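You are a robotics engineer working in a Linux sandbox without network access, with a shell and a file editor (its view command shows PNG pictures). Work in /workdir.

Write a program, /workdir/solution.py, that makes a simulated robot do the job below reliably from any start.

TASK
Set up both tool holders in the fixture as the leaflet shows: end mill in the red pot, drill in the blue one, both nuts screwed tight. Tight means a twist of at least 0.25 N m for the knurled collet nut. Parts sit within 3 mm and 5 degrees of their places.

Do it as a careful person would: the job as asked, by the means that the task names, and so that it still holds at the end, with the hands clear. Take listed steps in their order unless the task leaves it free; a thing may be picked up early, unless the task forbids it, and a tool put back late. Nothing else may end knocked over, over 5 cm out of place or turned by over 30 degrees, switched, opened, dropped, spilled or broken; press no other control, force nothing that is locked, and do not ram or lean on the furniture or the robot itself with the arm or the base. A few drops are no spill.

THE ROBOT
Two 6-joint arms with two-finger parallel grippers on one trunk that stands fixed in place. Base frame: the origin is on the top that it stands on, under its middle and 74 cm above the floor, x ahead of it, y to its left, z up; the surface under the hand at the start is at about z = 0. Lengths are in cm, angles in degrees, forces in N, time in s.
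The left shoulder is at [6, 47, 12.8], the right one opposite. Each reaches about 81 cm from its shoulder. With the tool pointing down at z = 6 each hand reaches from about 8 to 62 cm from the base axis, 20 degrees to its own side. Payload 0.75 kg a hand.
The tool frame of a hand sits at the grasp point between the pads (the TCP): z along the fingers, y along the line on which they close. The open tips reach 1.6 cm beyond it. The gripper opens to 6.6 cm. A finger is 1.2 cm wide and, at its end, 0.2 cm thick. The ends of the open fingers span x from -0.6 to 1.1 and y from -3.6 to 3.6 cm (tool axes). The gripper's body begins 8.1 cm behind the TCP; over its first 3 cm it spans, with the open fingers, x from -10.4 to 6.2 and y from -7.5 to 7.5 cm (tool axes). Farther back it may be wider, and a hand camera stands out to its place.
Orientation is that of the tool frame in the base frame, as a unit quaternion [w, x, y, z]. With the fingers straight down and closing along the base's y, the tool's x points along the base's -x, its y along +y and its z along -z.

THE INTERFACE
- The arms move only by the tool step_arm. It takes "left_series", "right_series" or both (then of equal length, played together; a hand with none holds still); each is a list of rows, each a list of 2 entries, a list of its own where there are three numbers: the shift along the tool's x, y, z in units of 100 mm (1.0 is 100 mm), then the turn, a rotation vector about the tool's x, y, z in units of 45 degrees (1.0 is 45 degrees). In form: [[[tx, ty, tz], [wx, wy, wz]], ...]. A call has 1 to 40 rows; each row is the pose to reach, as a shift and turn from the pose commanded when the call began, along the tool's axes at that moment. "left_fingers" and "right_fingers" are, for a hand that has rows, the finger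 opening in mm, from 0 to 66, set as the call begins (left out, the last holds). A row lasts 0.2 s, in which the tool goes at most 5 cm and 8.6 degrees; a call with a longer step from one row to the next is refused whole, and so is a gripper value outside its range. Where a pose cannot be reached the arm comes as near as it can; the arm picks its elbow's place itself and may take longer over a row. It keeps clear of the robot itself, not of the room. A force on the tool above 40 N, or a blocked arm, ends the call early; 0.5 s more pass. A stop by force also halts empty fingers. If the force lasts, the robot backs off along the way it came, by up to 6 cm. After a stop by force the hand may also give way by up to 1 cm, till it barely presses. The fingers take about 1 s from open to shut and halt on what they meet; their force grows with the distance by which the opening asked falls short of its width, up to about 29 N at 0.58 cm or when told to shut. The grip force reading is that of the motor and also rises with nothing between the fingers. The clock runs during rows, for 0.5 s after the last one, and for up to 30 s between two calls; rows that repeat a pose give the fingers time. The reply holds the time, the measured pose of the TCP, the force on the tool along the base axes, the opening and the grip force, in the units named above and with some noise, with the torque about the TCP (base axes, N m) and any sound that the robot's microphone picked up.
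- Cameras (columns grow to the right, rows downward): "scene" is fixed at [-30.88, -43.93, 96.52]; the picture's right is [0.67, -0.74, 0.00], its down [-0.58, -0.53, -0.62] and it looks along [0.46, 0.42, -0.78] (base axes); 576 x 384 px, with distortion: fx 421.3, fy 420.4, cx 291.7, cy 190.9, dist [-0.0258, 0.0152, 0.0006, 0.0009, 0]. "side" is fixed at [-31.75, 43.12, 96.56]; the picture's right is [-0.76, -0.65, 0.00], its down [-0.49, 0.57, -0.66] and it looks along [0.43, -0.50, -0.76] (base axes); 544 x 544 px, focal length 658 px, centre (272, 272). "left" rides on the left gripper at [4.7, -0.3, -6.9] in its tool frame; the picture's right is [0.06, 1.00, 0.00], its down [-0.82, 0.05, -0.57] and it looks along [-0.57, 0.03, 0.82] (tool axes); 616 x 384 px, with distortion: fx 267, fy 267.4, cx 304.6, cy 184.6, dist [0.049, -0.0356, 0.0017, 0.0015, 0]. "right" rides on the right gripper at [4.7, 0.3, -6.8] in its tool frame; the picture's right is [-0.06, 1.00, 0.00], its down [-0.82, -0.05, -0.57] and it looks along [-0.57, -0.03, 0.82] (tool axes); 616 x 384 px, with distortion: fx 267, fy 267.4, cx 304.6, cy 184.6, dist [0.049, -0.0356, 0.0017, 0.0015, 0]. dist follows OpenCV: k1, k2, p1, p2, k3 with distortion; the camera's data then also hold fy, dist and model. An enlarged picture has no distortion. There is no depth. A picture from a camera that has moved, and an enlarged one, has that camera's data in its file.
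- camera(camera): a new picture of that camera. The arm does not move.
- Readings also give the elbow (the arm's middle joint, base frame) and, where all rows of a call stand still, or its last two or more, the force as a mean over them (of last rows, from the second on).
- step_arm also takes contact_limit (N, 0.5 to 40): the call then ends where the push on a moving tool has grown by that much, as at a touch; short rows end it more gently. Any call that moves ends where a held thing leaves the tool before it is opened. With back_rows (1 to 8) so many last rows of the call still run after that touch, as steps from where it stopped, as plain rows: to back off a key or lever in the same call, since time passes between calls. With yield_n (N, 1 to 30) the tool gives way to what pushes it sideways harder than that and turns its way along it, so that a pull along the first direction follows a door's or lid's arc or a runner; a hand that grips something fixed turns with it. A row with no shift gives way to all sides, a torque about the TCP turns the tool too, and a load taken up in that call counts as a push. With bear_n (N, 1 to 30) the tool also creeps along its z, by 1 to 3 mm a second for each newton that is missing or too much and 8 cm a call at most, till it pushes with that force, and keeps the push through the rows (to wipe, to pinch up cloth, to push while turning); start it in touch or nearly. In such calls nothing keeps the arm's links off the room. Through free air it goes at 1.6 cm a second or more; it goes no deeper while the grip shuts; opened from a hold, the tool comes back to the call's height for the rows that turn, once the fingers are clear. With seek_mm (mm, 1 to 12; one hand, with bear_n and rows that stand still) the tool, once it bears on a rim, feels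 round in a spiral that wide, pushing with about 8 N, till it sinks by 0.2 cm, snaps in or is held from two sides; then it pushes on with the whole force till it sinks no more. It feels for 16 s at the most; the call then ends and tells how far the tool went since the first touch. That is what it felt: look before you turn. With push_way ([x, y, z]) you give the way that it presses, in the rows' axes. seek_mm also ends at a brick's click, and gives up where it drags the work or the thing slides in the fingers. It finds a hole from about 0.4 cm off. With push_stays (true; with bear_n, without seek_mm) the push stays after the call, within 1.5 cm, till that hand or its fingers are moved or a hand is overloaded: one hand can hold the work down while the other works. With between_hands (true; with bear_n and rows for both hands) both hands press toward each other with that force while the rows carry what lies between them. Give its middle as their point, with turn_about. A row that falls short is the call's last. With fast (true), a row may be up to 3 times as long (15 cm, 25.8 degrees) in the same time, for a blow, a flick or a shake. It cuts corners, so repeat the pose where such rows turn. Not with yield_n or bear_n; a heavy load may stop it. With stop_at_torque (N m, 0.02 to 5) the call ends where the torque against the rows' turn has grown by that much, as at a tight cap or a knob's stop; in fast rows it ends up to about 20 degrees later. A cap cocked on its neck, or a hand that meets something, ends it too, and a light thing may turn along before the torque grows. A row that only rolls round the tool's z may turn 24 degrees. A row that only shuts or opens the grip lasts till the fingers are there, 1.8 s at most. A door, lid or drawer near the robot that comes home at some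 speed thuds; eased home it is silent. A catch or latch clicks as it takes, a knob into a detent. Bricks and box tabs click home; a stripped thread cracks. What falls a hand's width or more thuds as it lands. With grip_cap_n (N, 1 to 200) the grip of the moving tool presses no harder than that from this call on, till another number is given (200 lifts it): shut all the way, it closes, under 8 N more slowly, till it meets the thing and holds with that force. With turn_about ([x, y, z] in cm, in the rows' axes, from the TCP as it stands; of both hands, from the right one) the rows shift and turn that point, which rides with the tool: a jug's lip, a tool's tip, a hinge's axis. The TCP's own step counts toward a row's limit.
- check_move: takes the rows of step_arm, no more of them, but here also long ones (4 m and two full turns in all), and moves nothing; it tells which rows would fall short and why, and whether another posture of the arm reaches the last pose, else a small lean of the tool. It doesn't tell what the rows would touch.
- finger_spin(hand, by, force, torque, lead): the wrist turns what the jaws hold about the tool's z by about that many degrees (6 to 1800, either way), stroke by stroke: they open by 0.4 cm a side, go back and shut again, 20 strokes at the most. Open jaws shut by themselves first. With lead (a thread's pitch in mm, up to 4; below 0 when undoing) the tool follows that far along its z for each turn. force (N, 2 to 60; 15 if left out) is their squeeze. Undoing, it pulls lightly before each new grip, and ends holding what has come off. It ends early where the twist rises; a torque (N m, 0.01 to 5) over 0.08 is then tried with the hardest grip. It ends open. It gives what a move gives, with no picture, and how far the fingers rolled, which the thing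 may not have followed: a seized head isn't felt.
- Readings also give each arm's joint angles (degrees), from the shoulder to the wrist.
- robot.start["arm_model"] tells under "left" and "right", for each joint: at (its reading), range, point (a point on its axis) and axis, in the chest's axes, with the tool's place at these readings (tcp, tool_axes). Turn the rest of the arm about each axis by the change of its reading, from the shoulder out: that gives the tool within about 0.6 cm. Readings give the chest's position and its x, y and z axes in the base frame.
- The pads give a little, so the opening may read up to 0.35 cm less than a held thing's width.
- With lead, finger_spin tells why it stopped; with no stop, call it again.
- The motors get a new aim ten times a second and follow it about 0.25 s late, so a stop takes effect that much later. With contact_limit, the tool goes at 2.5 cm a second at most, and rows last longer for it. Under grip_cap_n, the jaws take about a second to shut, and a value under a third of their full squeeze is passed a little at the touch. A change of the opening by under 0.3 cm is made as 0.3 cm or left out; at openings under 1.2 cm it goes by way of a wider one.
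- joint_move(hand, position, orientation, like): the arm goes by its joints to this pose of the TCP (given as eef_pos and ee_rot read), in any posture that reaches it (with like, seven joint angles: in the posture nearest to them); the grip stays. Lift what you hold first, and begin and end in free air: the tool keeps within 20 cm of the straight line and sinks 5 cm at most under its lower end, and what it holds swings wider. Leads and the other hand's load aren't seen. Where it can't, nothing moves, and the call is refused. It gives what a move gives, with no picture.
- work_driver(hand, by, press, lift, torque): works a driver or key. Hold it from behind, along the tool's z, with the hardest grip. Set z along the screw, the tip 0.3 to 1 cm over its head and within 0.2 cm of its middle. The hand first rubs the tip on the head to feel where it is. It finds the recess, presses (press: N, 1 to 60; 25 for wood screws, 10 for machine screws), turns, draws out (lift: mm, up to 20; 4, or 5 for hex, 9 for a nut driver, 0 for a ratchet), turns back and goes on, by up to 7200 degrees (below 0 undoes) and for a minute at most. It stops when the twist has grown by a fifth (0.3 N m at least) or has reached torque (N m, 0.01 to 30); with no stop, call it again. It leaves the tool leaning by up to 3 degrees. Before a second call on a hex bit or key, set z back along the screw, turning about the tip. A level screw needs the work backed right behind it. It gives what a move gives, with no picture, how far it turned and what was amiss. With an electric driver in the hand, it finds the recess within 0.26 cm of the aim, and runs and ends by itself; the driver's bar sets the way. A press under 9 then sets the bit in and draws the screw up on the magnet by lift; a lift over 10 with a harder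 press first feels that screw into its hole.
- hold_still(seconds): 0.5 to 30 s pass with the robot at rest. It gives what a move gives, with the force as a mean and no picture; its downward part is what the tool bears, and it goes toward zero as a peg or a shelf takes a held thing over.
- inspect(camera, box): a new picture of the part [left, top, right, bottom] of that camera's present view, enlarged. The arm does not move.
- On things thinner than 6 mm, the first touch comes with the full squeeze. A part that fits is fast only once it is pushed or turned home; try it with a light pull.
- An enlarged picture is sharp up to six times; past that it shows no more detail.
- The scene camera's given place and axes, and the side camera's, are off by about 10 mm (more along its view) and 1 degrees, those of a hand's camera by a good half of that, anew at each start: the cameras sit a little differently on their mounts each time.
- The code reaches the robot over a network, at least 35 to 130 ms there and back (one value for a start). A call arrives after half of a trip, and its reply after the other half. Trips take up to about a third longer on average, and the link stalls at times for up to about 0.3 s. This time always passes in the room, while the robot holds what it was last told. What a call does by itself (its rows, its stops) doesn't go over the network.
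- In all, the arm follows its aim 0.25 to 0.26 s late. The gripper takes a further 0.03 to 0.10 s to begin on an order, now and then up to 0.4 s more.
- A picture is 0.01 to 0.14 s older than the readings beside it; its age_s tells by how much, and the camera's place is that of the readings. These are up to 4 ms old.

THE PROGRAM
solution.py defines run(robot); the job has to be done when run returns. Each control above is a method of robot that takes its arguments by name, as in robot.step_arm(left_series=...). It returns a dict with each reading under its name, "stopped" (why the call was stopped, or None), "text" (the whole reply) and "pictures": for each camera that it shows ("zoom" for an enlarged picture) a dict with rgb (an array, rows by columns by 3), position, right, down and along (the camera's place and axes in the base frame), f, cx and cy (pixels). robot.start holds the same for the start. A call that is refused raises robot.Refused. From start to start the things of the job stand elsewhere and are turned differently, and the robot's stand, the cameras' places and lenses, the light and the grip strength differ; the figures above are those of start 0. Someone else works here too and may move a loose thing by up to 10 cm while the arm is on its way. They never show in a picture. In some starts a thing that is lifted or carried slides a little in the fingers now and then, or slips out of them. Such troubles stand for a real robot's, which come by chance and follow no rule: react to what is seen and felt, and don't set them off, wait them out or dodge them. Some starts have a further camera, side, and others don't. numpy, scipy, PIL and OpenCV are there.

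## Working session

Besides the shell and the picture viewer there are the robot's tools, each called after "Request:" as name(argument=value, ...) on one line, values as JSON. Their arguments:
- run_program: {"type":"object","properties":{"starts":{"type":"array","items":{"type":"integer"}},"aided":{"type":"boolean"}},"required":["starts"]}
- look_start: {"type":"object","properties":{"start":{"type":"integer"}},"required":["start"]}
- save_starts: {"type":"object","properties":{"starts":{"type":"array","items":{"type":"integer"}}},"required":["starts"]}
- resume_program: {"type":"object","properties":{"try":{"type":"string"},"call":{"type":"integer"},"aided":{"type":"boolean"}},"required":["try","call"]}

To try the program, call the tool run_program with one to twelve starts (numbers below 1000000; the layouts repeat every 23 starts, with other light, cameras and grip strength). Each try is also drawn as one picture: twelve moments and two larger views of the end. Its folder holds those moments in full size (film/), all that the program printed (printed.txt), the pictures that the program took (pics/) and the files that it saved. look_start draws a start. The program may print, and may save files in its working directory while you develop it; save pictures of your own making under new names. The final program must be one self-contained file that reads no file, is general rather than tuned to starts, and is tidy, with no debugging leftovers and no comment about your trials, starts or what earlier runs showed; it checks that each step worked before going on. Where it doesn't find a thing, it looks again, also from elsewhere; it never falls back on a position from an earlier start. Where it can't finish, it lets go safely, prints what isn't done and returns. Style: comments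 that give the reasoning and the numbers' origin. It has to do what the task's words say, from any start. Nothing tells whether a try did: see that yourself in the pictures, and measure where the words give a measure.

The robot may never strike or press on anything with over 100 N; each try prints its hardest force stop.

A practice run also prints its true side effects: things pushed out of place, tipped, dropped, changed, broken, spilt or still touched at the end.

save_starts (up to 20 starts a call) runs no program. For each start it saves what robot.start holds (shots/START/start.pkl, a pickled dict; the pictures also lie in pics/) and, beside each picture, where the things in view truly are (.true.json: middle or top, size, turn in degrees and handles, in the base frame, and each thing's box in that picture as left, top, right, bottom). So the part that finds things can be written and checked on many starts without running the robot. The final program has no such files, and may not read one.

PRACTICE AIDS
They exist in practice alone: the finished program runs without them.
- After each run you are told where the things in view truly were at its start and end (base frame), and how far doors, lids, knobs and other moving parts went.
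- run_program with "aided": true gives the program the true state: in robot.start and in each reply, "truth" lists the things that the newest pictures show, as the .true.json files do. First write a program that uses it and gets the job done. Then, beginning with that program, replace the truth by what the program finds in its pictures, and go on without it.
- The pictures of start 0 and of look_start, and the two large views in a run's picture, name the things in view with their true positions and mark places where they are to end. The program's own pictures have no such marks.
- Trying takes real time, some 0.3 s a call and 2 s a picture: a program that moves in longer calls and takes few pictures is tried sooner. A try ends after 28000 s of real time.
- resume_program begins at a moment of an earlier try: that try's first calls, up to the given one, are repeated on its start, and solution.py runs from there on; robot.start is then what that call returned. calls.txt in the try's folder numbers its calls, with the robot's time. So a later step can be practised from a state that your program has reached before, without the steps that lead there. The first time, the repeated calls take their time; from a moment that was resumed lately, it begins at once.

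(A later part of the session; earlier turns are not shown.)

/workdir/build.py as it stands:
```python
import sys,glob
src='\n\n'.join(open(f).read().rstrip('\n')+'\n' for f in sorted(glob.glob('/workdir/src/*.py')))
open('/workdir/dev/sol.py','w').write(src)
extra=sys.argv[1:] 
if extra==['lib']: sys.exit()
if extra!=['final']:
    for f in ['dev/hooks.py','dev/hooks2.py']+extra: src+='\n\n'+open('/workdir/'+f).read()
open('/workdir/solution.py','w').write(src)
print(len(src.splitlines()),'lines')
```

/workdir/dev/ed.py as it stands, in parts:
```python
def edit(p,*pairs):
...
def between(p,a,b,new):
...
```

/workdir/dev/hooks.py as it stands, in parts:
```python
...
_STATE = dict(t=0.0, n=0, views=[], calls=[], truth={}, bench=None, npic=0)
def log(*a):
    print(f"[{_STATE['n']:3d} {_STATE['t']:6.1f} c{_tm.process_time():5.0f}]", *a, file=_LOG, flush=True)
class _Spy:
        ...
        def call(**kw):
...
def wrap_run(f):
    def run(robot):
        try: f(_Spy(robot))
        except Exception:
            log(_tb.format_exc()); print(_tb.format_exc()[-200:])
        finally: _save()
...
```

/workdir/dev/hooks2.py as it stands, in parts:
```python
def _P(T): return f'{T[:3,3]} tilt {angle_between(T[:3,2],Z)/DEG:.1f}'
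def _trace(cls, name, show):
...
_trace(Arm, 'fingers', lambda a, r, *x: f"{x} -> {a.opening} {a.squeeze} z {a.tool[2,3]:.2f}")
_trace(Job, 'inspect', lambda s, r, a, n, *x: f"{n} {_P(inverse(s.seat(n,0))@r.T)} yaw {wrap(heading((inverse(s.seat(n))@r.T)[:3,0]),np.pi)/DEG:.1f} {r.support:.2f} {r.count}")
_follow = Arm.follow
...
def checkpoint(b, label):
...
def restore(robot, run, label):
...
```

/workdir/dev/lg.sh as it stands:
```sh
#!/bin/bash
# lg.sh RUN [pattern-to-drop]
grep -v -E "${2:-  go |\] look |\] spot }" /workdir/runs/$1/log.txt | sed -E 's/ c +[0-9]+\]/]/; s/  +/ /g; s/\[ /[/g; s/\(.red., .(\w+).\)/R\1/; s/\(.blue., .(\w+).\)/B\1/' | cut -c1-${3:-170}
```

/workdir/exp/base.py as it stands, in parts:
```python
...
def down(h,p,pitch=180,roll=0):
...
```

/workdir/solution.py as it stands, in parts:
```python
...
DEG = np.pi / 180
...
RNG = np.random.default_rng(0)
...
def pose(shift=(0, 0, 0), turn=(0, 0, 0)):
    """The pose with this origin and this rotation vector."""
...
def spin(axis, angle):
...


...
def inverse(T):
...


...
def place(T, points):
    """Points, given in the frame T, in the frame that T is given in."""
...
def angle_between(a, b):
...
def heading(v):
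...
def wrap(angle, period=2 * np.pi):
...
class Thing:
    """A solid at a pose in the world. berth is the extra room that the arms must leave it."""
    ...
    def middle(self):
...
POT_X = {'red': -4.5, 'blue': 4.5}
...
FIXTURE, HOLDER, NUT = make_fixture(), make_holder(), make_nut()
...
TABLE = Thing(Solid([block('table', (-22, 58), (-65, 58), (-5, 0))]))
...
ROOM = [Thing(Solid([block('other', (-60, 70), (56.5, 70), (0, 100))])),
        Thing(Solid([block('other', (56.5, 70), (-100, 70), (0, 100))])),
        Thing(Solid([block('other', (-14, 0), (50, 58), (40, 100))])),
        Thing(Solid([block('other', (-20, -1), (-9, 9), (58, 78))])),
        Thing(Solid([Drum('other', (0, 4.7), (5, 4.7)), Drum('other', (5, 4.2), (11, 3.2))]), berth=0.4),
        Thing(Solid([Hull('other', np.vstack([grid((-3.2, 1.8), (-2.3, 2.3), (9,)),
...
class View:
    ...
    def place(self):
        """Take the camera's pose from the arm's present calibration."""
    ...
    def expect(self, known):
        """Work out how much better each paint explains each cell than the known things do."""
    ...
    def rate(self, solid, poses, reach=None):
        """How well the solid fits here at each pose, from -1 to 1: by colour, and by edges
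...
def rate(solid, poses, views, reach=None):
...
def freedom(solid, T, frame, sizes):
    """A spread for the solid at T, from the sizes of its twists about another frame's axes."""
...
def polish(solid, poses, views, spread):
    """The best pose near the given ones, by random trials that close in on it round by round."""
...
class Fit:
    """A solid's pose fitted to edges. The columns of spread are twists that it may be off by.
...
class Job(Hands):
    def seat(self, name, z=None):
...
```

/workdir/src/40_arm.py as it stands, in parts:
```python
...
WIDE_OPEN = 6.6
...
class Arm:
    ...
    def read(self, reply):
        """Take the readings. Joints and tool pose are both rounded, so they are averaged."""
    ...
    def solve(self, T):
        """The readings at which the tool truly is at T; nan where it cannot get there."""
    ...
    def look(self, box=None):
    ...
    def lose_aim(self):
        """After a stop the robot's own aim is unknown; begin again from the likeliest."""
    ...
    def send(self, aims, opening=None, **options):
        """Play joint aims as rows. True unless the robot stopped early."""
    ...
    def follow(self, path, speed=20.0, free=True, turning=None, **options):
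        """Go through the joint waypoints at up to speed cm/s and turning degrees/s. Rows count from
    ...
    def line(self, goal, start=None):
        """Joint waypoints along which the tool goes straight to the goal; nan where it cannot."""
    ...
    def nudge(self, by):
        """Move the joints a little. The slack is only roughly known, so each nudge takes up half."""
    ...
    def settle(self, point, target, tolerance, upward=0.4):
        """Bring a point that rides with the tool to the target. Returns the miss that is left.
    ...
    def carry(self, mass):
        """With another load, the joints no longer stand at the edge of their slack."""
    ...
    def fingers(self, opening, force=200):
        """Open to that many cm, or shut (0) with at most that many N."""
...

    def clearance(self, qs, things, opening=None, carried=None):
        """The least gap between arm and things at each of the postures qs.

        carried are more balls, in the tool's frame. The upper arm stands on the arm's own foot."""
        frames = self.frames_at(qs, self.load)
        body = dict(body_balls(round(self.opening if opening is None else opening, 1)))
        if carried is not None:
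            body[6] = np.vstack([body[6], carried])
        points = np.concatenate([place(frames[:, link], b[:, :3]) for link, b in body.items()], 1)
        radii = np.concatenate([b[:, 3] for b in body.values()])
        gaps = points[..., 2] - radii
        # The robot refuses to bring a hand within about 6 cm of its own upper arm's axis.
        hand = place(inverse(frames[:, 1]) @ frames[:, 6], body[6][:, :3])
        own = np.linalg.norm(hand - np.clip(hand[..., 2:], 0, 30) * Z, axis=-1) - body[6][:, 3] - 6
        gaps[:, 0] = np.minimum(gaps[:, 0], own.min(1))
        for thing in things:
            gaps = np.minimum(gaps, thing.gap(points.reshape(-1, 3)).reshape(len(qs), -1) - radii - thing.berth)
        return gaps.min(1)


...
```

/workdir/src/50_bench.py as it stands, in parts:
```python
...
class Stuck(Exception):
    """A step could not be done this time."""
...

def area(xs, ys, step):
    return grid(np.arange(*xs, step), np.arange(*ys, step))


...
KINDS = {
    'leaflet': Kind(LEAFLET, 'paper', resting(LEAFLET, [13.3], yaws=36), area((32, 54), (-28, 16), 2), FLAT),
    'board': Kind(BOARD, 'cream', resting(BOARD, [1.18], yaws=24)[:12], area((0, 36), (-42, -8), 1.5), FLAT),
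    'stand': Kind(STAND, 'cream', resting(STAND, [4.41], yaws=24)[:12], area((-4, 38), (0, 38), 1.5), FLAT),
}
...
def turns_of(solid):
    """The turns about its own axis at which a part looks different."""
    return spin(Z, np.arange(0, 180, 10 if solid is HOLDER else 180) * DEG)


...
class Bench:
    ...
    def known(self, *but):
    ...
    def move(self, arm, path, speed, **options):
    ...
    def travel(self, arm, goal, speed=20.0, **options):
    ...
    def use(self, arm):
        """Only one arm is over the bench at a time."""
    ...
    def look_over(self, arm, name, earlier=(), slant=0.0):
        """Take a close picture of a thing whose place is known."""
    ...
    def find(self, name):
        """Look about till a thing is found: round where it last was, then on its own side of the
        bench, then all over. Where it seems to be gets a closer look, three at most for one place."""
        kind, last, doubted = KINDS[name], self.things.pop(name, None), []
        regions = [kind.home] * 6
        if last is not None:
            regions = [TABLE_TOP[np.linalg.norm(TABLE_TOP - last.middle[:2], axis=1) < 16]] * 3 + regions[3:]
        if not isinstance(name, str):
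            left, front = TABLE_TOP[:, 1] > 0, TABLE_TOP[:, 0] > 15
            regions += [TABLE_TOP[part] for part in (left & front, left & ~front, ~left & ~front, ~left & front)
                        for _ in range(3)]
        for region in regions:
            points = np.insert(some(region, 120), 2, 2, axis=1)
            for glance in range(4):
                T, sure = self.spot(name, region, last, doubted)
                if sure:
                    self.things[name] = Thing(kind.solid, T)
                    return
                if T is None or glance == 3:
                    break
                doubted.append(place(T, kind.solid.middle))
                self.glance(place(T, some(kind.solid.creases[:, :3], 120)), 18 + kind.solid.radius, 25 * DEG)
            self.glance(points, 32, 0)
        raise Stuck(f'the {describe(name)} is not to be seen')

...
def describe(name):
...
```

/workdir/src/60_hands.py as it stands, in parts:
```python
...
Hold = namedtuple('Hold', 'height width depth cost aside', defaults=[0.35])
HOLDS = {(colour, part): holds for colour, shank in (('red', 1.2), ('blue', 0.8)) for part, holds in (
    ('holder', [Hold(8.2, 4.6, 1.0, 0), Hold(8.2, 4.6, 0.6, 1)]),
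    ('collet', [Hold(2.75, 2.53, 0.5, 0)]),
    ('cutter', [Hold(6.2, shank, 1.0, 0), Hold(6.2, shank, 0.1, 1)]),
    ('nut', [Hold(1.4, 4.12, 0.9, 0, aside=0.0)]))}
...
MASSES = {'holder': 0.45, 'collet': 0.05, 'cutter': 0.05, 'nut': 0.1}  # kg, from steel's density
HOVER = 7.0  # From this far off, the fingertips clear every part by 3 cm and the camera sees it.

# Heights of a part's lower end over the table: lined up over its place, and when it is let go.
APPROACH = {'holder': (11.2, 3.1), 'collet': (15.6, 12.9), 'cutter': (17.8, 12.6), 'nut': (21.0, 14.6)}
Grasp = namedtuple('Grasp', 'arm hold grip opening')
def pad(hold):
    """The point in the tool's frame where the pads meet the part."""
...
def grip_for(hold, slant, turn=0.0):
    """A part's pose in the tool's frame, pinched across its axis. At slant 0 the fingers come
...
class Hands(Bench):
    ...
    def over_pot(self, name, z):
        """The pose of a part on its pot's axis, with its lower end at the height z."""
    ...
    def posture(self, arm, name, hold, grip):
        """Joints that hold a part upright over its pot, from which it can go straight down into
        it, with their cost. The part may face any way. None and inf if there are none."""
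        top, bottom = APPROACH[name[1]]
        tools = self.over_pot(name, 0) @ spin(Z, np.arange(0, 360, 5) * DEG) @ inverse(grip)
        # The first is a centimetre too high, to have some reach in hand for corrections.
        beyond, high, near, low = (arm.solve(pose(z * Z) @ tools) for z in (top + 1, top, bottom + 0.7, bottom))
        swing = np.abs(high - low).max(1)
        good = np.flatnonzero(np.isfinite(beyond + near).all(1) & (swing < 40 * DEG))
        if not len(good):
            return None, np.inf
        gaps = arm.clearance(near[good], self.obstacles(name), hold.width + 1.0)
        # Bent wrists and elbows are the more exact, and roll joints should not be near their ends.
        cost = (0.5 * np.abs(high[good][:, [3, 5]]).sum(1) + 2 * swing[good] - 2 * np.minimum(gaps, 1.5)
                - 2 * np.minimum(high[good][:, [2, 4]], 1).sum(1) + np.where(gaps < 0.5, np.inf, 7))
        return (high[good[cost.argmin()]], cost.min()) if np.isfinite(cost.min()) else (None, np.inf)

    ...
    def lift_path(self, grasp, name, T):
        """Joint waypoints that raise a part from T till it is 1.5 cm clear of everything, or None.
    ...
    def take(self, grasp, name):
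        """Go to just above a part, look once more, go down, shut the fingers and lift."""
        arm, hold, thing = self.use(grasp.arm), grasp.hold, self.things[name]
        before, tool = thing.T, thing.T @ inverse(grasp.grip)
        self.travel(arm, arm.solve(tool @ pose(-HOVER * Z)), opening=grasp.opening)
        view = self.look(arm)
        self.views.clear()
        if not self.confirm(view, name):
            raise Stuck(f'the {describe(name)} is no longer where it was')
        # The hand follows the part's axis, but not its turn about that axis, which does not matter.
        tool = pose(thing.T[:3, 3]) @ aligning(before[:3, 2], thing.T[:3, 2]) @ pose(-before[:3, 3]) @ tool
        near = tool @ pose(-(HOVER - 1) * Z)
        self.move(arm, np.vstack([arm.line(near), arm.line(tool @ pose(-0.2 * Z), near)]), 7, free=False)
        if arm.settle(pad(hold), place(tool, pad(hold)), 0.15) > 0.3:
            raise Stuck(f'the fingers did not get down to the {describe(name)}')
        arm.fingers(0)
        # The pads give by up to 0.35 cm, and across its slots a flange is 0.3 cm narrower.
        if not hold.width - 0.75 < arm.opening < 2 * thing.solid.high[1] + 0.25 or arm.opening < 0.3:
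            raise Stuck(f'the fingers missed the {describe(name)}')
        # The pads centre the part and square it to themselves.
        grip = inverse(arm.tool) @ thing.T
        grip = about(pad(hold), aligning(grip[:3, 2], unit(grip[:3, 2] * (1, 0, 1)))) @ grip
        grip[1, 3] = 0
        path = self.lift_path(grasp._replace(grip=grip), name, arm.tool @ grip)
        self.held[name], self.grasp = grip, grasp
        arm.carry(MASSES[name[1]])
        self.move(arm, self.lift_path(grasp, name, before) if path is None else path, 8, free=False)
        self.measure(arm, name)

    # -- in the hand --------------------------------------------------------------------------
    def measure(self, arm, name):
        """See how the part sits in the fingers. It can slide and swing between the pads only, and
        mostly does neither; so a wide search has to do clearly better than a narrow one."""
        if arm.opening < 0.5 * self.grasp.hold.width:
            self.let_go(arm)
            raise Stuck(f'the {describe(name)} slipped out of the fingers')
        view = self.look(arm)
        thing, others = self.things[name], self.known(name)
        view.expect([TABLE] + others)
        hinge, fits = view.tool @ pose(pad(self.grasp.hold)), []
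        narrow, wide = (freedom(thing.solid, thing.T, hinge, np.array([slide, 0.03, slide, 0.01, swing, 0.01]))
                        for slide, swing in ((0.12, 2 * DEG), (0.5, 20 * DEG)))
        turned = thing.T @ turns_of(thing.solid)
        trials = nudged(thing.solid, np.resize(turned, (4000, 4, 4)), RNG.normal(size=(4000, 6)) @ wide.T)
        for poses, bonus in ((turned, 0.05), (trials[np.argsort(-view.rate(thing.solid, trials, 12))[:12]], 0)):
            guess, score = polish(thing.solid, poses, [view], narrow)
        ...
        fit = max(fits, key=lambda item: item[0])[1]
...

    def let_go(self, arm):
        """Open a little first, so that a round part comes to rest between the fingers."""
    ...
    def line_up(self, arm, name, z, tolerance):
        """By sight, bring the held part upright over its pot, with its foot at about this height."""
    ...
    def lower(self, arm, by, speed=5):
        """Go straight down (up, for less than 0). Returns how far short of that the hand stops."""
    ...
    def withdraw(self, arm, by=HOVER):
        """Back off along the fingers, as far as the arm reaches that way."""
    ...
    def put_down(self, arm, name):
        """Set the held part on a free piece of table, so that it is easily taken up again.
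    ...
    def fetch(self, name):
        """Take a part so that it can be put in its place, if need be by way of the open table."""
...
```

```bash
cd /workdir/dev && export PYTHONPATH=/workdir/dev && cat > ../src/70_job.py <<'E'
# ---------------------------------------------------------------------------------------------
# The job.
# ---------------------------------------------------------------------------------------------

# Heights of a part's lower end over the table when it is in place, and the highest at which it
# counts as put in: a holder may still rest on the keys, a nut on the start of its thread.
SEATS = {'holder': (1.9, 3.1), 'collet': (12.6, 12.95), 'cutter': (11.4, 12.2), 'nut': (13.8, 15.1)}
BY_NOSE = Hold(11.9, 3.2, 1.2, 0)


class Job(Hands):
    """done lists the parts that are in place, nuts only once they are tight."""

    def __init__(self, robot):
        super().__init__(robot)
        self.done = []

    # -- checking -----------------------------------------------------------------------------

    def height(self, name):
        return self.things[name].T[2, 3]

    def inspect(self, name):
        """Look at a part's pot from two sides. True if the part stands in it, upright and low enough."""
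        solid, others, (lowest, highest) = KINDS[name].solid, self.known(name), SEATS[name[1]]
        thing = self.things[name] = Thing(solid, self.over_pot(name, highest))
        if solid is HOLDER:
            views = self.look_down_on(name)
        else:
            views = [self.look_over(self.use(self.right), name, (), 30 * DEG)]
            views.append(self.look_over(self.right, name, views, 30 * DEG))
        for view in views:
            view.place()
            view.expect([TABLE] + others)
        poses = np.array([self.over_pot(name, z) for z in np.arange(lowest - 0.3, highest + 2, 0.1)])
        spread = np.diag([0.15, 0.15, 0.1, 0.03, 0.03, 0.06])
        guess, _ = polish(solid, poses[np.argsort(-rate(solid, poses, views, 5))[:4]], views, spread)
        # A holder's slots have few edges, so each turn is given a fit of its own.
        fits = [Fit(solid, T, views, others, spread, (4, 2, 2)) for T in guess @ turns_of(solid)]
        fit = max(fits, key=lambda fit: fit.count * (fit.support - 0.35))
        thing.T = fit.T
        return (fit.support > 0.35 and agreement(solid, fit.T, views, KINDS[name].mark) > 0
                and self.height(name) < highest and angle_between(fit.T[:3, 2], Z) < 8 * DEG)

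    def look_down_on(self, name):
        """Two pictures from above a pot, a quarter turn apart: one of them shows a holder's slot."""
        views, tools = [], self.turning_plan(name, BY_NOSE, np.arange(0, 360, 15) * DEG, 90 * DEG)
        for tool in tools[[0, -1]]:
            self.travel(self.right, self.right.solve(tool @ pose(-HOVER * Z)), opening=WIDE_OPEN)
            views.append(self.look(self.right))
        return views

    # -- putting parts in ---------------------------------------------------------------------

    def lower_to(self, name, z, speed):
        """Lower the held part till its foot is at z. Returns how far short of that it stops."""
        arm = self.grasp.arm
        return self.lower(arm, (arm.tool @ self.held[name])[2, 3] - z, speed)

    def insert(self, name):
        """Carry the held part over its pot, line it up, feel whether it enters, and let it go."""
        arm, way = self.grasp.arm, WAYS_IN[name[1]]
        q = self.posture(arm, name, self.grasp.hold, self.held[name])[0]
        if q is None:
            raise Stuck(f'the {describe(name)} cannot be held over its pot')
        self.travel(arm, q, 15)
        self.line_up(arm, name, way.over, 0.25)
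        if way.near < way.over:
            self.lower_to(name, way.near, 3)
            self.line_up(arm, name, way.near, way.tolerance)
        # A part that lands on the rim holds the hand up by a centimetre or more, with some 10 N.
        if self.lower_to(name, way.entered, 2) > 0.6:
            raise Stuck(f'the {describe(name)} did not go in')
        if way.home < way.entered:
            self.lower_to(name, way.home, 3)
        self.things[name].T = self.over_pot(name, way.home)
        self.let_go(arm)
        self.withdraw(arm)

    # -- turning ------------------------------------------------------------------------------

    def turning_plan(self, name, hold, ends, sweep):
        """Poses of the right hand, from above on a part in its pot, along a clockwise sweep. It
        ends at the best of these angles to the keys."""
        arm, best = self.use(self.right), (np.inf, None)
        others = [thing for key, thing in self.things.items() if key[0] != name[0]] + ROOM
        for end in ends:
            turns = spin(Z, end + np.linspace(sweep, 0, 14))
            tools = self.over_pot(name, self.height(name)) @ turns @ inverse(grip_for(hold, 0))
            qs = arm.solve(np.concatenate([[tools[0] @ pose(-HOVER * Z)], tools]))
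            if np.isfinite(qs).all() and np.abs(np.diff(qs, axis=0)).max() < 40 * DEG:
                room = arm.clearance(qs, others, WIDE_OPEN).min()
                best = min(best, (np.abs(qs[:, 5]).max() - 3 * min(room, 1.5), tools), key=lambda item: item[0])
        if best[1] is None:
            raise Stuck(f'the right hand cannot turn the {describe(name)}')
        return best[1]

    def reach_round(self, name, hold, tool):
        """Bring the right hand's open fingers down round a part in its pot."""
        arm = self.right
        self.grasp = Grasp(arm, hold, grip_for(hold, 0), min(hold.width + 1.4, WIDE_OPEN))
        self.travel(arm, arm.solve(tool @ pose(-HOVER * Z)), opening=self.grasp.opening)
        self.look(arm)
        self.move(arm, arm.line(tool), 5, free=False)
        if arm.settle(pad(hold), place(tool, pad(hold)), 0.08) > 0.3:
            raise Stuck(f'the fingers did not get down to the {describe(name)}')

    def seat_holder(self, name):
        """Lift a holder off the keys, turn its slots over them and set it down.

        The slots have 1 mm of play, the taper on the keys 2.5 mm: merely twisted, a holder catches
        on one key and wedges. So the pads close across the slots and centre it."""
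        arm, thing = self.right, self.things[name]
        off = wrap(heading((inverse(self.over_pot(name, 0)) @ thing.T)[:3, 0]), np.pi)
        tools = self.turning_plan(name, BY_NOSE, (0, np.pi), off)
        self.reach_round(name, BY_NOSE, tools[0])
        self.grip(self.grasp, name)
        self.move(arm, arm.solve(pose(0.7 * Z) @ np.concatenate([tools[:1], tools])), 5, free=False)
        view = self.look(arm)
        hinge = view.tool @ pose(pad(BY_NOSE))
        spread = freedom(HOLDER, thing.T, hinge, np.array([0.15, 0.03, 0.15, 0.01, 3 * DEG, 3 * DEG]))
        T = Fit(HOLDER, thing.T, [view], self.known(name), spread).T
        self.held[name] = inverse(view.tool) @ T
        arm.nudge(np.eye(6)[5] * wrap(heading((inverse(self.over_pot(name, 0)) @ T)[:3, 0]), np.pi))
        self.lower_to(name, 3.1, 2)
        slots = 7.3  # Their lower end, over the holder's foot.
        arm.settle(place(self.held[name], slots * Z), self.over_pot(name, 3.1 + slots)[:3, 3], 0.04, 0.05)
        # If it lands on the keys after all, small twists to and fro find the slots.
        if self.lower_to(name, SEATS['holder'][0] - 0.1, 2) > 0.5:
            for turn in (5, -10, 13, -16, 8):
                arm.send(arm.aim + np.outer(np.linspace(0, turn * DEG, abs(turn) // 2 + 2), np.eye(6)[5]))
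                if (arm.tool @ self.held[name])[2, 3] < 2.2:
                    break
        self.let_go(arm)
        self.withdraw(arm)

    def tighten(self, name):
        """Screw a nut down its thread, which has a pitch of 1.5 mm, till it is tight."""
        arm, hold = self.right, HOLDS[name][0]
        self.reach_round(name, hold, self.turning_plan(name, hold, np.arange(0, 360, 15) * DEG, 200 * DEG)[0])
        for _ in range(5):
            arm.spin(1800, 0.45)
            if arm.reply['stopped']:
                break
        self.withdraw(arm)

    # -- keeping on ---------------------------------------------------------------------------

    def recover(self, name, again):
        """Get clear after a step has failed. What is still held is lifted and looked at, and put
        down to be taken anew if this grasp has failed before (again)."""
        arm = self.active
        if self.held:
            arm.fingers(0)
            self.things[name].T = arm.tool @ self.held[name]
            path = self.lift_path(self.grasp._replace(grip=self.held[name]), name, self.things[name].T)
            if arm.opening > 0.5 * self.grasp.hold.width and path is not None:
                self.move(arm, path, 5, free=False)
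            self.measure(arm, name)
            if again:
                self.put_down(arm, name)
        elif self.grasp and arm.clearance(arm.q[None], self.known())[0] < 1.5:
            arm.fingers(max(self.grasp.opening, arm.opening))
            self.withdraw(arm)

    def advance(self, name, sure):
        """Take the next step with a part. sure: it is known to be where it was last seen."""
        if name not in self.held:
            near = name in self.things and np.linalg.norm(
                (self.things[name].middle - self.over_pot(name, 0)[:3, 3])[:2]) < 4
            if near and self.inspect(name):
                if name[1] == 'holder' and self.height(name) > 2.2:
                    return self.seat_holder(name)
                if name[1] == 'nut' and name not in self.spun:
                    self.spun.append(name)
                    return self.tighten(name)
                return self.done.append(name)
            if near or not sure or name not in self.things:
                self.find(name)
            self.fetch(name)
        return self.insert(name)

    def install(self, name):
        """Keep on with a part till it is seen to be in place, or seems beyond saving."""
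        failed, grasps = False, []
        for _ in range(12):
            try:
                if failed:
                    self.recover(name, sum(grasp is self.grasp for grasp in grasps) > 1)
                self.advance(name, not failed)
                failed = False
            except Lost as trouble:
                print(trouble)
                return
            except Stuck as trouble:
                print(trouble)
                failed = True
                grasps.append(self.grasp)
            if name in self.done:
                return
    spun = []
E
cat > /tmp/e3.py <<'E'
from ed import *
edit('src/50_bench.py','''def area(''','''class Lost(Stuck):
    """A thing was looked for all over the bench in vain."""


def area(''',"raise Stuck(f'the {describe(name)} is not to be seen')","raise Lost(f'the {describe(name)} is not to be seen')",
"np.arange(0, 180, 10 if solid is HOLDER else 180)","np.arange(0, 180, 7.5 if solid is HOLDER else 180)")
between('src/60_hands.py',"# Heights of a part's lower end over the table: lined","Grasp = ",'''# The way in, as heights of a part's foot over the table: clear of all that is in the pot, just
# over its own hole, well into that hole, and where it is let go; and how exactly it is lined up.
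Way = namedtuple('Way', 'over near entered home tolerance')
WAYS_IN = {'holder': Way(11.2, 11.2, 7.0, 2.9, 0.25), 'collet': Way(16.2, 15.4, 13.4, 12.7, 0.1),
           'cutter': Way(17.8, 16.5, 14.8, 11.7, 0.05), 'nut': Way(21.0, 15.5, 14.5, 14.5, 0.05)}

''')
edit('src/60_hands.py',"top, bottom = APPROACH[name[1]]","top, bottom = WAYS_IN[name[1]].over, WAYS_IN[name[1]].home",
'''        arm.fingers(0)
        # The pads give''','''        self.grip(grasp, name)
        path = self.lift_path(grasp._replace(grip=self.held[name]), name, arm.tool @ self.held[name])
        self.move(arm, self.lift_path(grasp, name, before) if path is None else path, 8, free=False)
        self.measure(arm, name)

    def grip(self, grasp, name):
        """Shut the fingers on the part between them."""
        arm, hold, thing = grasp.arm, grasp.hold, self.things[name]
        arm.fingers(0)
        # The pads give''',
'''        path = self.lift_path(grasp._replace(grip=grip), name, arm.tool @ grip)
        self.held[name], self.grasp = grip, grasp
        arm.carry(MASSES[name[1]])
        self.move(arm, self.lift_path(grasp, name, before) if path is None else path, 8, free=False)
        self.measure(arm, name)
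''','''        self.held[name] = grip
        arm.carry(MASSES[name[1]])
''',
"        before, tool = thing.T, thing.T @ inverse(grasp.grip)\n","        self.grasp, before, tool = grasp, thing.T, thing.T @ inverse(grasp.grip)\n",
"for poses, bonus in ((turned, 0.05),","for poses, bonus in ((turned, 0.2),")
edit('src/40_arm.py','''    def clearance(''','''    def spin(self, degrees, torque):
        """Screw on what is between the fingers, till the twist has risen to that many N m."""
        self.read(self.robot.finger_spin(hand=self.side, by=degrees, torque=torque, lead=1.5))
        self.lose_aim()

    def clearance(''')
edit('dev/hooks2.py',"_trace(Job, 'inspect', lambda s, r, a, n, *x: f\"{n} {_P(inverse(s.seat(n,0))@r.T)} yaw {wrap(heading((inverse(s.seat(n))@r.T)[:3,0]),np.pi)/DEG:.1f} {r.support:.2f} {r.count}\")",
'''def _truth_in(s, n):
    tr = _STATE['views'][-1]['truth']
    if not tr: return ''
    w = {'holder': 'holder', 'collet': n[0] + ' collet', 'cutter': {'red': 'mill', 'blue': 'drill'}[n[0]], 'nut': 'nut'}[n[1]]
    fx = [t for t in tr if 'fixture' in t['name']]; c = [t for t in tr if w in t['name']]
    if not c or not fx: return 'not in truth'
    p = place(pose(fx[0]['centre']) @ spin(Z, fx[0]['yaw'] * DEG), (POT_X[n[0]], 0, 0)); p = s.over_pot(n, 0)[:3, 3]
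    t = min(c, key=lambda t: np.linalg.norm(np.array(t['centre'][:2]) - p[:2]))
    return f"TRUE foot {t['centre'][2] - KINDS[n].solid.middle[2]:.1f} off {np.linalg.norm(np.array(t['centre'][:2]) - p[:2]):.1f} tilt {t['tilt']} yaw {wrap(t['yaw'] - fx[0]['yaw'], 180):.0f} fix {fx[0]['centre'][:2]} {fx[0]['yaw']}"
_agree = agreement
def agreement(*a):
    _STATE['agree'] = _agree(*a); return _STATE['agree']
def _insp(s, r, n):
    T = inverse(s.over_pot(n, 0)) @ s.things[n].T
    return f"{n} {r} {_P(T)} yaw {wrap(heading(T[:3,0]),np.pi)/DEG:.0f} {_STATE['fit']} ag {_STATE.pop('agree', 9):.2f} {_truth_in(s, n)}"
_trace(Job, 'inspect', _insp)
_trace(Arm, 'spin', lambda a, r, *x: f"{a.reply['fingers rolled']} {a.reply['strokes']} {a.reply['stopped']} tcp {a.tool[:3,3]} roll {a.q[5]/DEG:.0f} w {a.opening}")
_print = print
def print(*a):
    log('PRINT', *a)
    if _STATE.get('echo'): _print(*a)''')
edit('dev/hooks.py',"print(_tb.format_exc()[-200:])","_print(_tb.format_exc()[-120:])")
E
python3 /tmp/e3.py && cat > x_turn.py <<'E'
def roll(a,deg,speed,**k):
    return a.follow([a.q+np.eye(6)[5]*deg*DEG],20,free=False,turning=speed,**k)
def perch(b,n):
    a=b.right; tools=b.turning_plan(n,BY_NOSE,np.arange(0,360,15)*DEG,RNG.uniform(15,165)*DEG); b.reach_round(n,BY_NOSE,tools[0]); b.grip(b.grasp,n); b.lower(a,-1.6)
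    a.follow(a.solve(pose(1.6*Z)@tools),8,free=False); a.follow(a.line(pose(np.r_[RNG.uniform(-.2,.2,2),-.65])@a.tool),3,free=False); b.let_go(a); b.withdraw(a,6)
def turn_trials(robot):
    b=restore(robot,'015_start13','turn'); a=b.right
    for v in range(9):
        n=(('blue','red')[v%2],'holder')
        if not b.inspect(n): continue
        if b.height(n)<2.2: perch(b,n); b.inspect(n)
        log('TRIAL',v); b.seat_holder(n)
    b.inspect(n)
def cutter_trials(robot):
    b=restore(robot,'015_start13','cutter'); b.look(b.right)
    for c in ('blue','red'): b.install((c,'cutter'))
    checkpoint(b,'nut')
    for c in ('blue','red'): b.install((c,'nut'))
@wrap_run
def run(robot):
    (turn_trials if robot.start['time']<250 else cutter_trials)(robot)
E
cd .. && python3 build.py dev/x_turn.py && python3 -m pyflakes solution.py 2>/dev/null | head; python3 -c "import solution"
```

```text
2160 linesTraceback (most recent call last):
  File "<string>", line 1, in <module>
    import solution
  File "/workdir/solution.py", line 11, in <module>
    import cv2
ModuleNotFoundError: No module named 'cv2'
```

Request:
resume_program(try="015_start13", call=78, aided=true)

```text
start 13: the program crashed; ended at 195 s after 1 calls; force stops 0; side effects: none; picture: runs/019_start13/film.png
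truly, at the start (base frame, cm): tightening fixture middle [13.0, -4.1, 5.0], turned -90.0 degrees; tool holder middle [-5.0, 19.6, 2.3], turned -5.0 degrees; red collet middle [13.1, -20.1, 2.5], turned -95.0 degrees; end mill middle [26.1, -21.2, 4.9], turned -95.0 degrees; tool holder middle [19.2, 12.4, 2.1], turned 2.0 degrees; blue collet middle [10.1, -33.0, 1.7], turned -173.0 degrees; twist drill middle [25.5, -28.1, 4.9], turned -95.0 degrees; knurled collet nut middle [19.7, -20.6, 3.3], turned -95.0 degrees; knurled collet nut middle [19.1, -27.6, 3.3], turned -95.0 degrees; collet board middle [19.0, -24.1, 1.2], turned -95.0 degrees; tool set leaflet middle [43.0, -7.8, 13.3], turned -93.0 degrees; taper stand middle [17.6, 20.6, 4.3], turned -79.0 degrees
truly, at the end (base frame, cm): tightening fixture middle [13.0, -4.1, 5.0], turned -90.0 degrees; tool holder middle [13.1, -8.7, 9.3], turned -115.0 degrees; red collet middle [13.1, -20.1, 2.5], turned -95.0 degrees; end mill middle [26.1, -21.2, 4.9], turned -95.0 degrees; tool holder middle [12.9, 0.4, 9.3], turned 39.0 degrees; blue collet middle [10.1, -33.0, 1.7], turned -173.0 degrees; twist drill middle [25.5, -28.1, 4.9], turned -95.0 degrees; knurled collet nut middle [19.7, -20.6, 3.3], turned -95.0 degrees; knurled collet nut middle [19.1, -27.6, 3.3], turned -95.0 degrees; collet board middle [19.0, -24.1, 1.2], turned -95.0 degrees; tool set leaflet middle [43.0, -7.8, 13.3], turned -93.0 degrees; taper stand middle [17.6, 20.6, 4.3], turned -79.0 degrees
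~~~~^^^^^^^
  File "solution.py", line 2149, in turn_trials
    if not b.inspect(n): continue
           ~~~~~~~~~^^^
  File "solution.py", line 2118, in g
    r = f(s, *a, **k); _STATE['views'][-1]['after'] = _snap(s); return r
  File "solution.py", line 2074, in g
    r = f(s, *a, **k)
  File "solution.py", line 1827, in inspect
    views = self.look_down_on(name)
  File "solution.py", line 1848, in look_down_on
    self.travel(self.right, self.right.solve(tool @ pose(-HOVER * Z)), opening=WIDE_OPEN)
    ~~~~~~~~~~~^^^^^^^^^^^^^^^^^^^^^^^^^^^^^^^^^^^^^^^^^^^^^^^^^^^^^^^^^^^^^^^^^^^^^^^^^^
  File "solution.py", line 1265, in travel
    self.move(arm, self.route(arm, goal, margin=1.0) if path is None else path, speed, **options)
    ~~~~~~~~~^^^^^^^^^^^^^^^^^^^^^^^^^^^^^^^^^^^^^^^^^^^^^^^^^^^^^^^^^^^^^^^^^^^^^^^^^^^^^^^^^^^^
  File "solution.py", line 1260, in move
    if not arm.follow(path, speed, **options):
           ~~~~~~~~~~^^^^^^^^^^^^^^^^^^^^^^^^
  File "solution.py", line 2112, in _arm_follow
    log('  go', s.side[0], 'v', speed, 'tcp', s.tool[:3, 3], 'err', e, 'dq', (s.q - np.asarray(path)[-1]) / DEG, 'F', np.array(s.reply[s.side + '_ft_force']).round(), 'M', s.reply[s.side + '_moment'][2])
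    ~~~^^^^^^^^^^^^^^^^^^^^^^^^^^^^^^^^^^^^^^^^^^^^^^^^^^^^^^^^^^^^^^^^^^^^^^^^^^^^^^^^^^^^^^^^^^^^^^^^^^^^^^^^^^^^^^^^^^^^^^^^^^^^^^^^^^^^^^^^^^^^^^^^^^^^^^^^^^^^^^^^^^^^^^^^^^^^^^^^^^^^^^^^^^^^^^^^^^^^
  File "solution.py", line 2009, in log
    print(f"[{_STATE['n']:3d} {_STATE['t']:6.1f} c{_tm.process_time():5.0f}]", *a, file=_LOG, flush=True)
    ~~~~~^^^^^^^^^^^^^^^^^^^^^^^^^^^^^^^^^^^^^^^^^^^^^^^^^^^^^^^^^^^^^^^^^^^^^^^^^^^^^^^^^^^^^^^^^^^^^^^^
TypeError: print() got an unexpected keyword argument 'file'

During handling of the above exception, another exception occurred:

Traceback (most recent call last):
  File "solution.py", line 2058, in run
    log(_tb.format_exc()); _print(_tb.format_exc()[-120:])
    ~~~^^^^^^^^^^^^^^^^^^
  File "solution.py", line 2009, in log
    print(f"[{_STATE['n']:3d} {_STATE['t']:6.1f} c{_tm.process_time():5.0f}]", *a, file=_LOG, flush=True)
    ~~~~~^^^^^^^^^^^^^^^^^^^^^^^^^^^^^^^^^^^^^^^^^^^^^^^^^^^^^^^^^^^^^^^^^^^^^^^^^^^^^^^^^^^^^^^^^^^^^^^^
TypeError: print() got an unexpected keyword argument 'file'
```

Request:
resume_program(try="015_start13", call=206, aided=true)

```text
start 13: the program crashed; ended at 459 s after 1 calls; force stops 0; side effects: none; picture: runs/020_start13/film.png
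truly, at the start (base frame, cm): tightening fixture middle [13.0, -4.1, 5.0], turned -90.0 degrees; tool holder middle [-5.0, 19.6, 2.3], turned -5.0 degrees; red collet middle [13.1, -20.1, 2.5], turned -95.0 degrees; end mill middle [26.1, -21.2, 4.9], turned -95.0 degrees; tool holder middle [19.2, 12.4, 2.1], turned 2.0 degrees; blue collet middle [10.1, -33.0, 1.7], turned -173.0 degrees; twist drill middle [25.5, -28.1, 4.9], turned -95.0 degrees; knurled collet nut middle [19.7, -20.6, 3.3], turned -95.0 degrees; knurled collet nut middle [19.1, -27.6, 3.3], turned -95.0 degrees; collet board middle [19.0, -24.1, 1.2], turned -95.0 degrees; tool set leaflet middle [43.0, -7.8, 13.3], turned -93.0 degrees; taper stand middle [17.6, 20.6, 4.3], turned -79.0 degrees
truly, at the end (base frame, cm): tightening fixture middle [13.0, -4.1, 5.0], turned -90.0 degrees; tool holder middle [13.0, -8.6, 8.4], turned 90.0 degrees; red collet middle [13.0, 0.4, 14.3], turned -34.0 degrees; end mill middle [26.1, -21.2, 4.9], turned -95.0 degrees; tool holder middle [13.0, 0.4, 8.4], turned 90.0 degrees; blue collet middle [13.0, -8.6, 14.3], turned 161.0 degrees; twist drill middle [25.5, -28.1, 4.9], turned -95.0 degrees; knurled collet nut middle [19.7, -20.7, 3.3], turned -95.0 degrees; knurled collet nut middle [19.1, -27.6, 3.3], turned -95.0 degrees; tool set leaflet middle [43.0, -7.8, 13.3], turned -93.0 degrees; collet board middle [19.0, -24.1, 1.2], turned -95.0 degrees; taper stand middle [17.6, 20.6, 4.3], turned -79.0 degrees
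Traceback (most recent call last):
  File "solution.py", line 2056, in run
    try: f(_Spy(robot))
         ~^^^^^^^^^^^^^
  File "solution.py", line 2160, in run
    (turn_trials if robot.start['time']<250 else cutter_trials)(robot)
    ~~~~~~~~~~~~~~~~~~~~~~~~~~~~~~~~~~~~~~~~~~~~~~~~~~~~~~~~~~~^^^^^^^
  File "solution.py", line 2154, in cutter_trials
    b=restore(robot,'015_start13','cutter'); b.look(b.right)
                                             ~~~~~~^^^^^^^^^
  File "solution.py", line 2039, in _bench_look
    log('look', len(_STATE['views']) - 1, arm.side, 'tcp', v.tool[:3, 3], 'q', (arm.q / DEG).round(), 'anch', v.anchored, _STATE.get('fit'))
    ~~~^^^^^^^^^^^^^^^^^^^^^^^^^^^^^^^^^^^^^^^^^^^^^^^^^^^^^^^^^^^^^^^^^^^^^^^^^^^^^^^^^^^^^^^^^^^^^^^^^^^^^^^^^^^^^^^^^^^^^^^^^^^^^^^^^^^^^
  File "solution.py", line 2009, in log
    print(f"[{_STATE['n']:3d} {_STATE['t']:6.1f} c{_tm.process_time():5.0f}]", *a, file=_LOG, flush=True)
    ~~~~~^^^^^^^^^^^^^^^^^^^^^^^^^^^^^^^^^^^^^^^^^^^^^^^^^^^^^^^^^^^^^^^^^^^^^^^^^^^^^^^^^^^^^^^^^^^^^^^^
TypeError: print() got an unexpected keyword argument 'file'

During handling of the above exception, another exception occurred:

Traceback (most recent call last):
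  File "solution.py", line 2058, in run
    log(_tb.format_exc()); _print(_tb.format_exc()[-120:])
    ~~~^^^^^^^^^^^^^^^^^^
  File "solution.py", line 2009, in log
    print(f"[{_STATE['n']:3d} {_STATE['t']:6.1f} c{_tm.process_time():5.0f}]", *a, file=_LOG, flush=True)
    ~~~~~^^^^^^^^^^^^^^^^^^^^^^^^^^^^^^^^^^^^^^^^^^^^^^^^^^^^^^^^^^^^^^^^^^^^^^^^^^^^^^^^^^^^^^^^^^^^^^^^
TypeError: print() got an unexpected keyword argument 'file'
```

```bash
cd /workdir; dev/lg.sh 019_start13 "  go |\] spot |\] look |fingers|settle|TRIAL" 150 | grep -vE "lower -?(0|1)\.[0-9]+ short -?0.[0-2]" | sed 's/ fix .*//; s/ tcp.*//' | head -60; echo; dev/lg.sh 020_start13 "  go |\] spot |\] look |fingers" 190 | grep -vE "^\S+ \S+ (measure|confirm|choose)" | head -60
```

```text
(no output)
```

```bash
cd /workdir/dev && sed -i "s/^def log(\*a):/import builtins; _print = builtins.print\ndef log(*a):/; s/^    print(f\"\[{_STATE/    _print(f\"[{_STATE/" hooks.py && sed -i '/^_print = print$/d' hooks2.py && cd .. && python3 build.py dev/x_turn.py && cd /tmp && python3 -c "
import sys; sys.path.insert(0,'/workdir'); import solution; solution.print('x'); print(open('/tmp/log.txt').read())"
```

```text
2160 lines
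[  0    0.0 c    0] PRINT x
```

Request:
resume_program(try="015_start13", call=78, aided=true)

```text
start 13: the program ran to its end; ended at 830 s after 362 calls; force stops 0; side effects: none; picture: runs/021_start13/film.png
truly, at the start (base frame, cm): tightening fixture middle [13.0, -4.1, 5.0], turned -90.0 degrees; tool holder middle [-5.0, 19.6, 2.3], turned -5.0 degrees; red collet middle [13.1, -20.1, 2.5], turned -95.0 degrees; end mill middle [26.1, -21.2, 4.9], turned -95.0 degrees; tool holder middle [19.2, 12.4, 2.1], turned 2.0 degrees; blue collet middle [10.1, -33.0, 1.7], turned -173.0 degrees; twist drill middle [25.5, -28.1, 4.9], turned -95.0 degrees; knurled collet nut middle [19.7, -20.6, 3.3], turned -95.0 degrees; knurled collet nut middle [19.1, -27.6, 3.3], turned -95.0 degrees; collet board middle [19.0, -24.1, 1.2], turned -95.0 degrees; tool set leaflet middle [43.0, -7.8, 13.3], turned -93.0 degrees; taper stand middle [17.6, 20.6, 4.3], turned -79.0 degrees
truly, at the end (base frame, cm): tightening fixture middle [13.0, -4.1, 5.0], turned -90.0 degrees; tool holder middle [13.0, -8.6, 8.4], turned -91.0 degrees; red collet middle [13.1, -20.1, 2.5], turned -95.0 degrees; end mill middle [26.1, -21.2, 4.9], turned -95.0 degrees; tool holder middle [13.0, 0.4, 8.4], turned 89.0 degrees; blue collet middle [10.1, -33.0, 1.7], turned -173.0 degrees; twist drill middle [25.5, -28.1, 4.9], turned -95.0 degrees; knurled collet nut middle [19.7, -20.6, 3.3], turned -95.0 degrees; knurled collet nut middle [19.1, -27.6, 3.3], turned -95.0 degrees; collet board middle [19.0, -24.1, 1.2], turned -95.0 degrees; tool set leaflet middle [43.0, -7.8, 13.3], turned -93.0 degrees; taper stand middle [17.6, 20.6, 4.3], turned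 -79.0 degrees
```

Request:
resume_program(try="015_start13", call=206, aided=true)

```text
start 13: the program ran to its end; ended at 1353 s after 311 calls; force stops 0; side effects: collet nut is still touched; picture: runs/022_start13/film.png
truly, at the start (base frame, cm): tightening fixture middle [13.0, -4.1, 5.0], turned -90.0 degrees; tool holder middle [-5.0, 19.6, 2.3], turned -5.0 degrees; red collet middle [13.1, -20.1, 2.5], turned -95.0 degrees; end mill middle [26.1, -21.2, 4.9], turned -95.0 degrees; tool holder middle [19.2, 12.4, 2.1], turned 2.0 degrees; blue collet middle [10.1, -33.0, 1.7], turned -173.0 degrees; twist drill middle [25.5, -28.1, 4.9], turned -95.0 degrees; knurled collet nut middle [19.7, -20.6, 3.3], turned -95.0 degrees; knurled collet nut middle [19.1, -27.6, 3.3], turned -95.0 degrees; collet board middle [19.0, -24.1, 1.2], turned -95.0 degrees; tool set leaflet middle [43.0, -7.8, 13.3], turned -93.0 degrees; taper stand middle [17.6, 20.6, 4.3], turned -79.0 degrees
truly, at the end (base frame, cm): tightening fixture middle [13.5, -4.5, 5.0], turned -93.0 degrees; tool holder middle [13.4, -9.0, 9.2], turned 82.0 degrees; red collet middle [13.8, 0.0, 14.3], turned -35.0 degrees; end mill middle [13.7, 0.0, 15.5], turned -176.0 degrees; tool holder middle [13.8, 0.0, 8.4], turned 87.0 degrees; blue collet middle [13.7, -9.4, 15.0], turned 154.0 degrees; twist drill middle [28.1, 1.4, 0.4], turned -67.0 degrees; knurled collet nut middle [13.0, 0.3, 22.2], turned -33.0 degrees; knurled collet nut middle [13.7, -9.4, 15.8], turned -97.0 degrees; taper stand middle [17.6, 20.6, 4.3], turned -79.0 degrees; collet board middle [19.0, -24.1, 1.2], turned -95.0 degrees; tool set leaflet middle [43.0, -7.8, 13.3],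 turned -93.0 degrees
```

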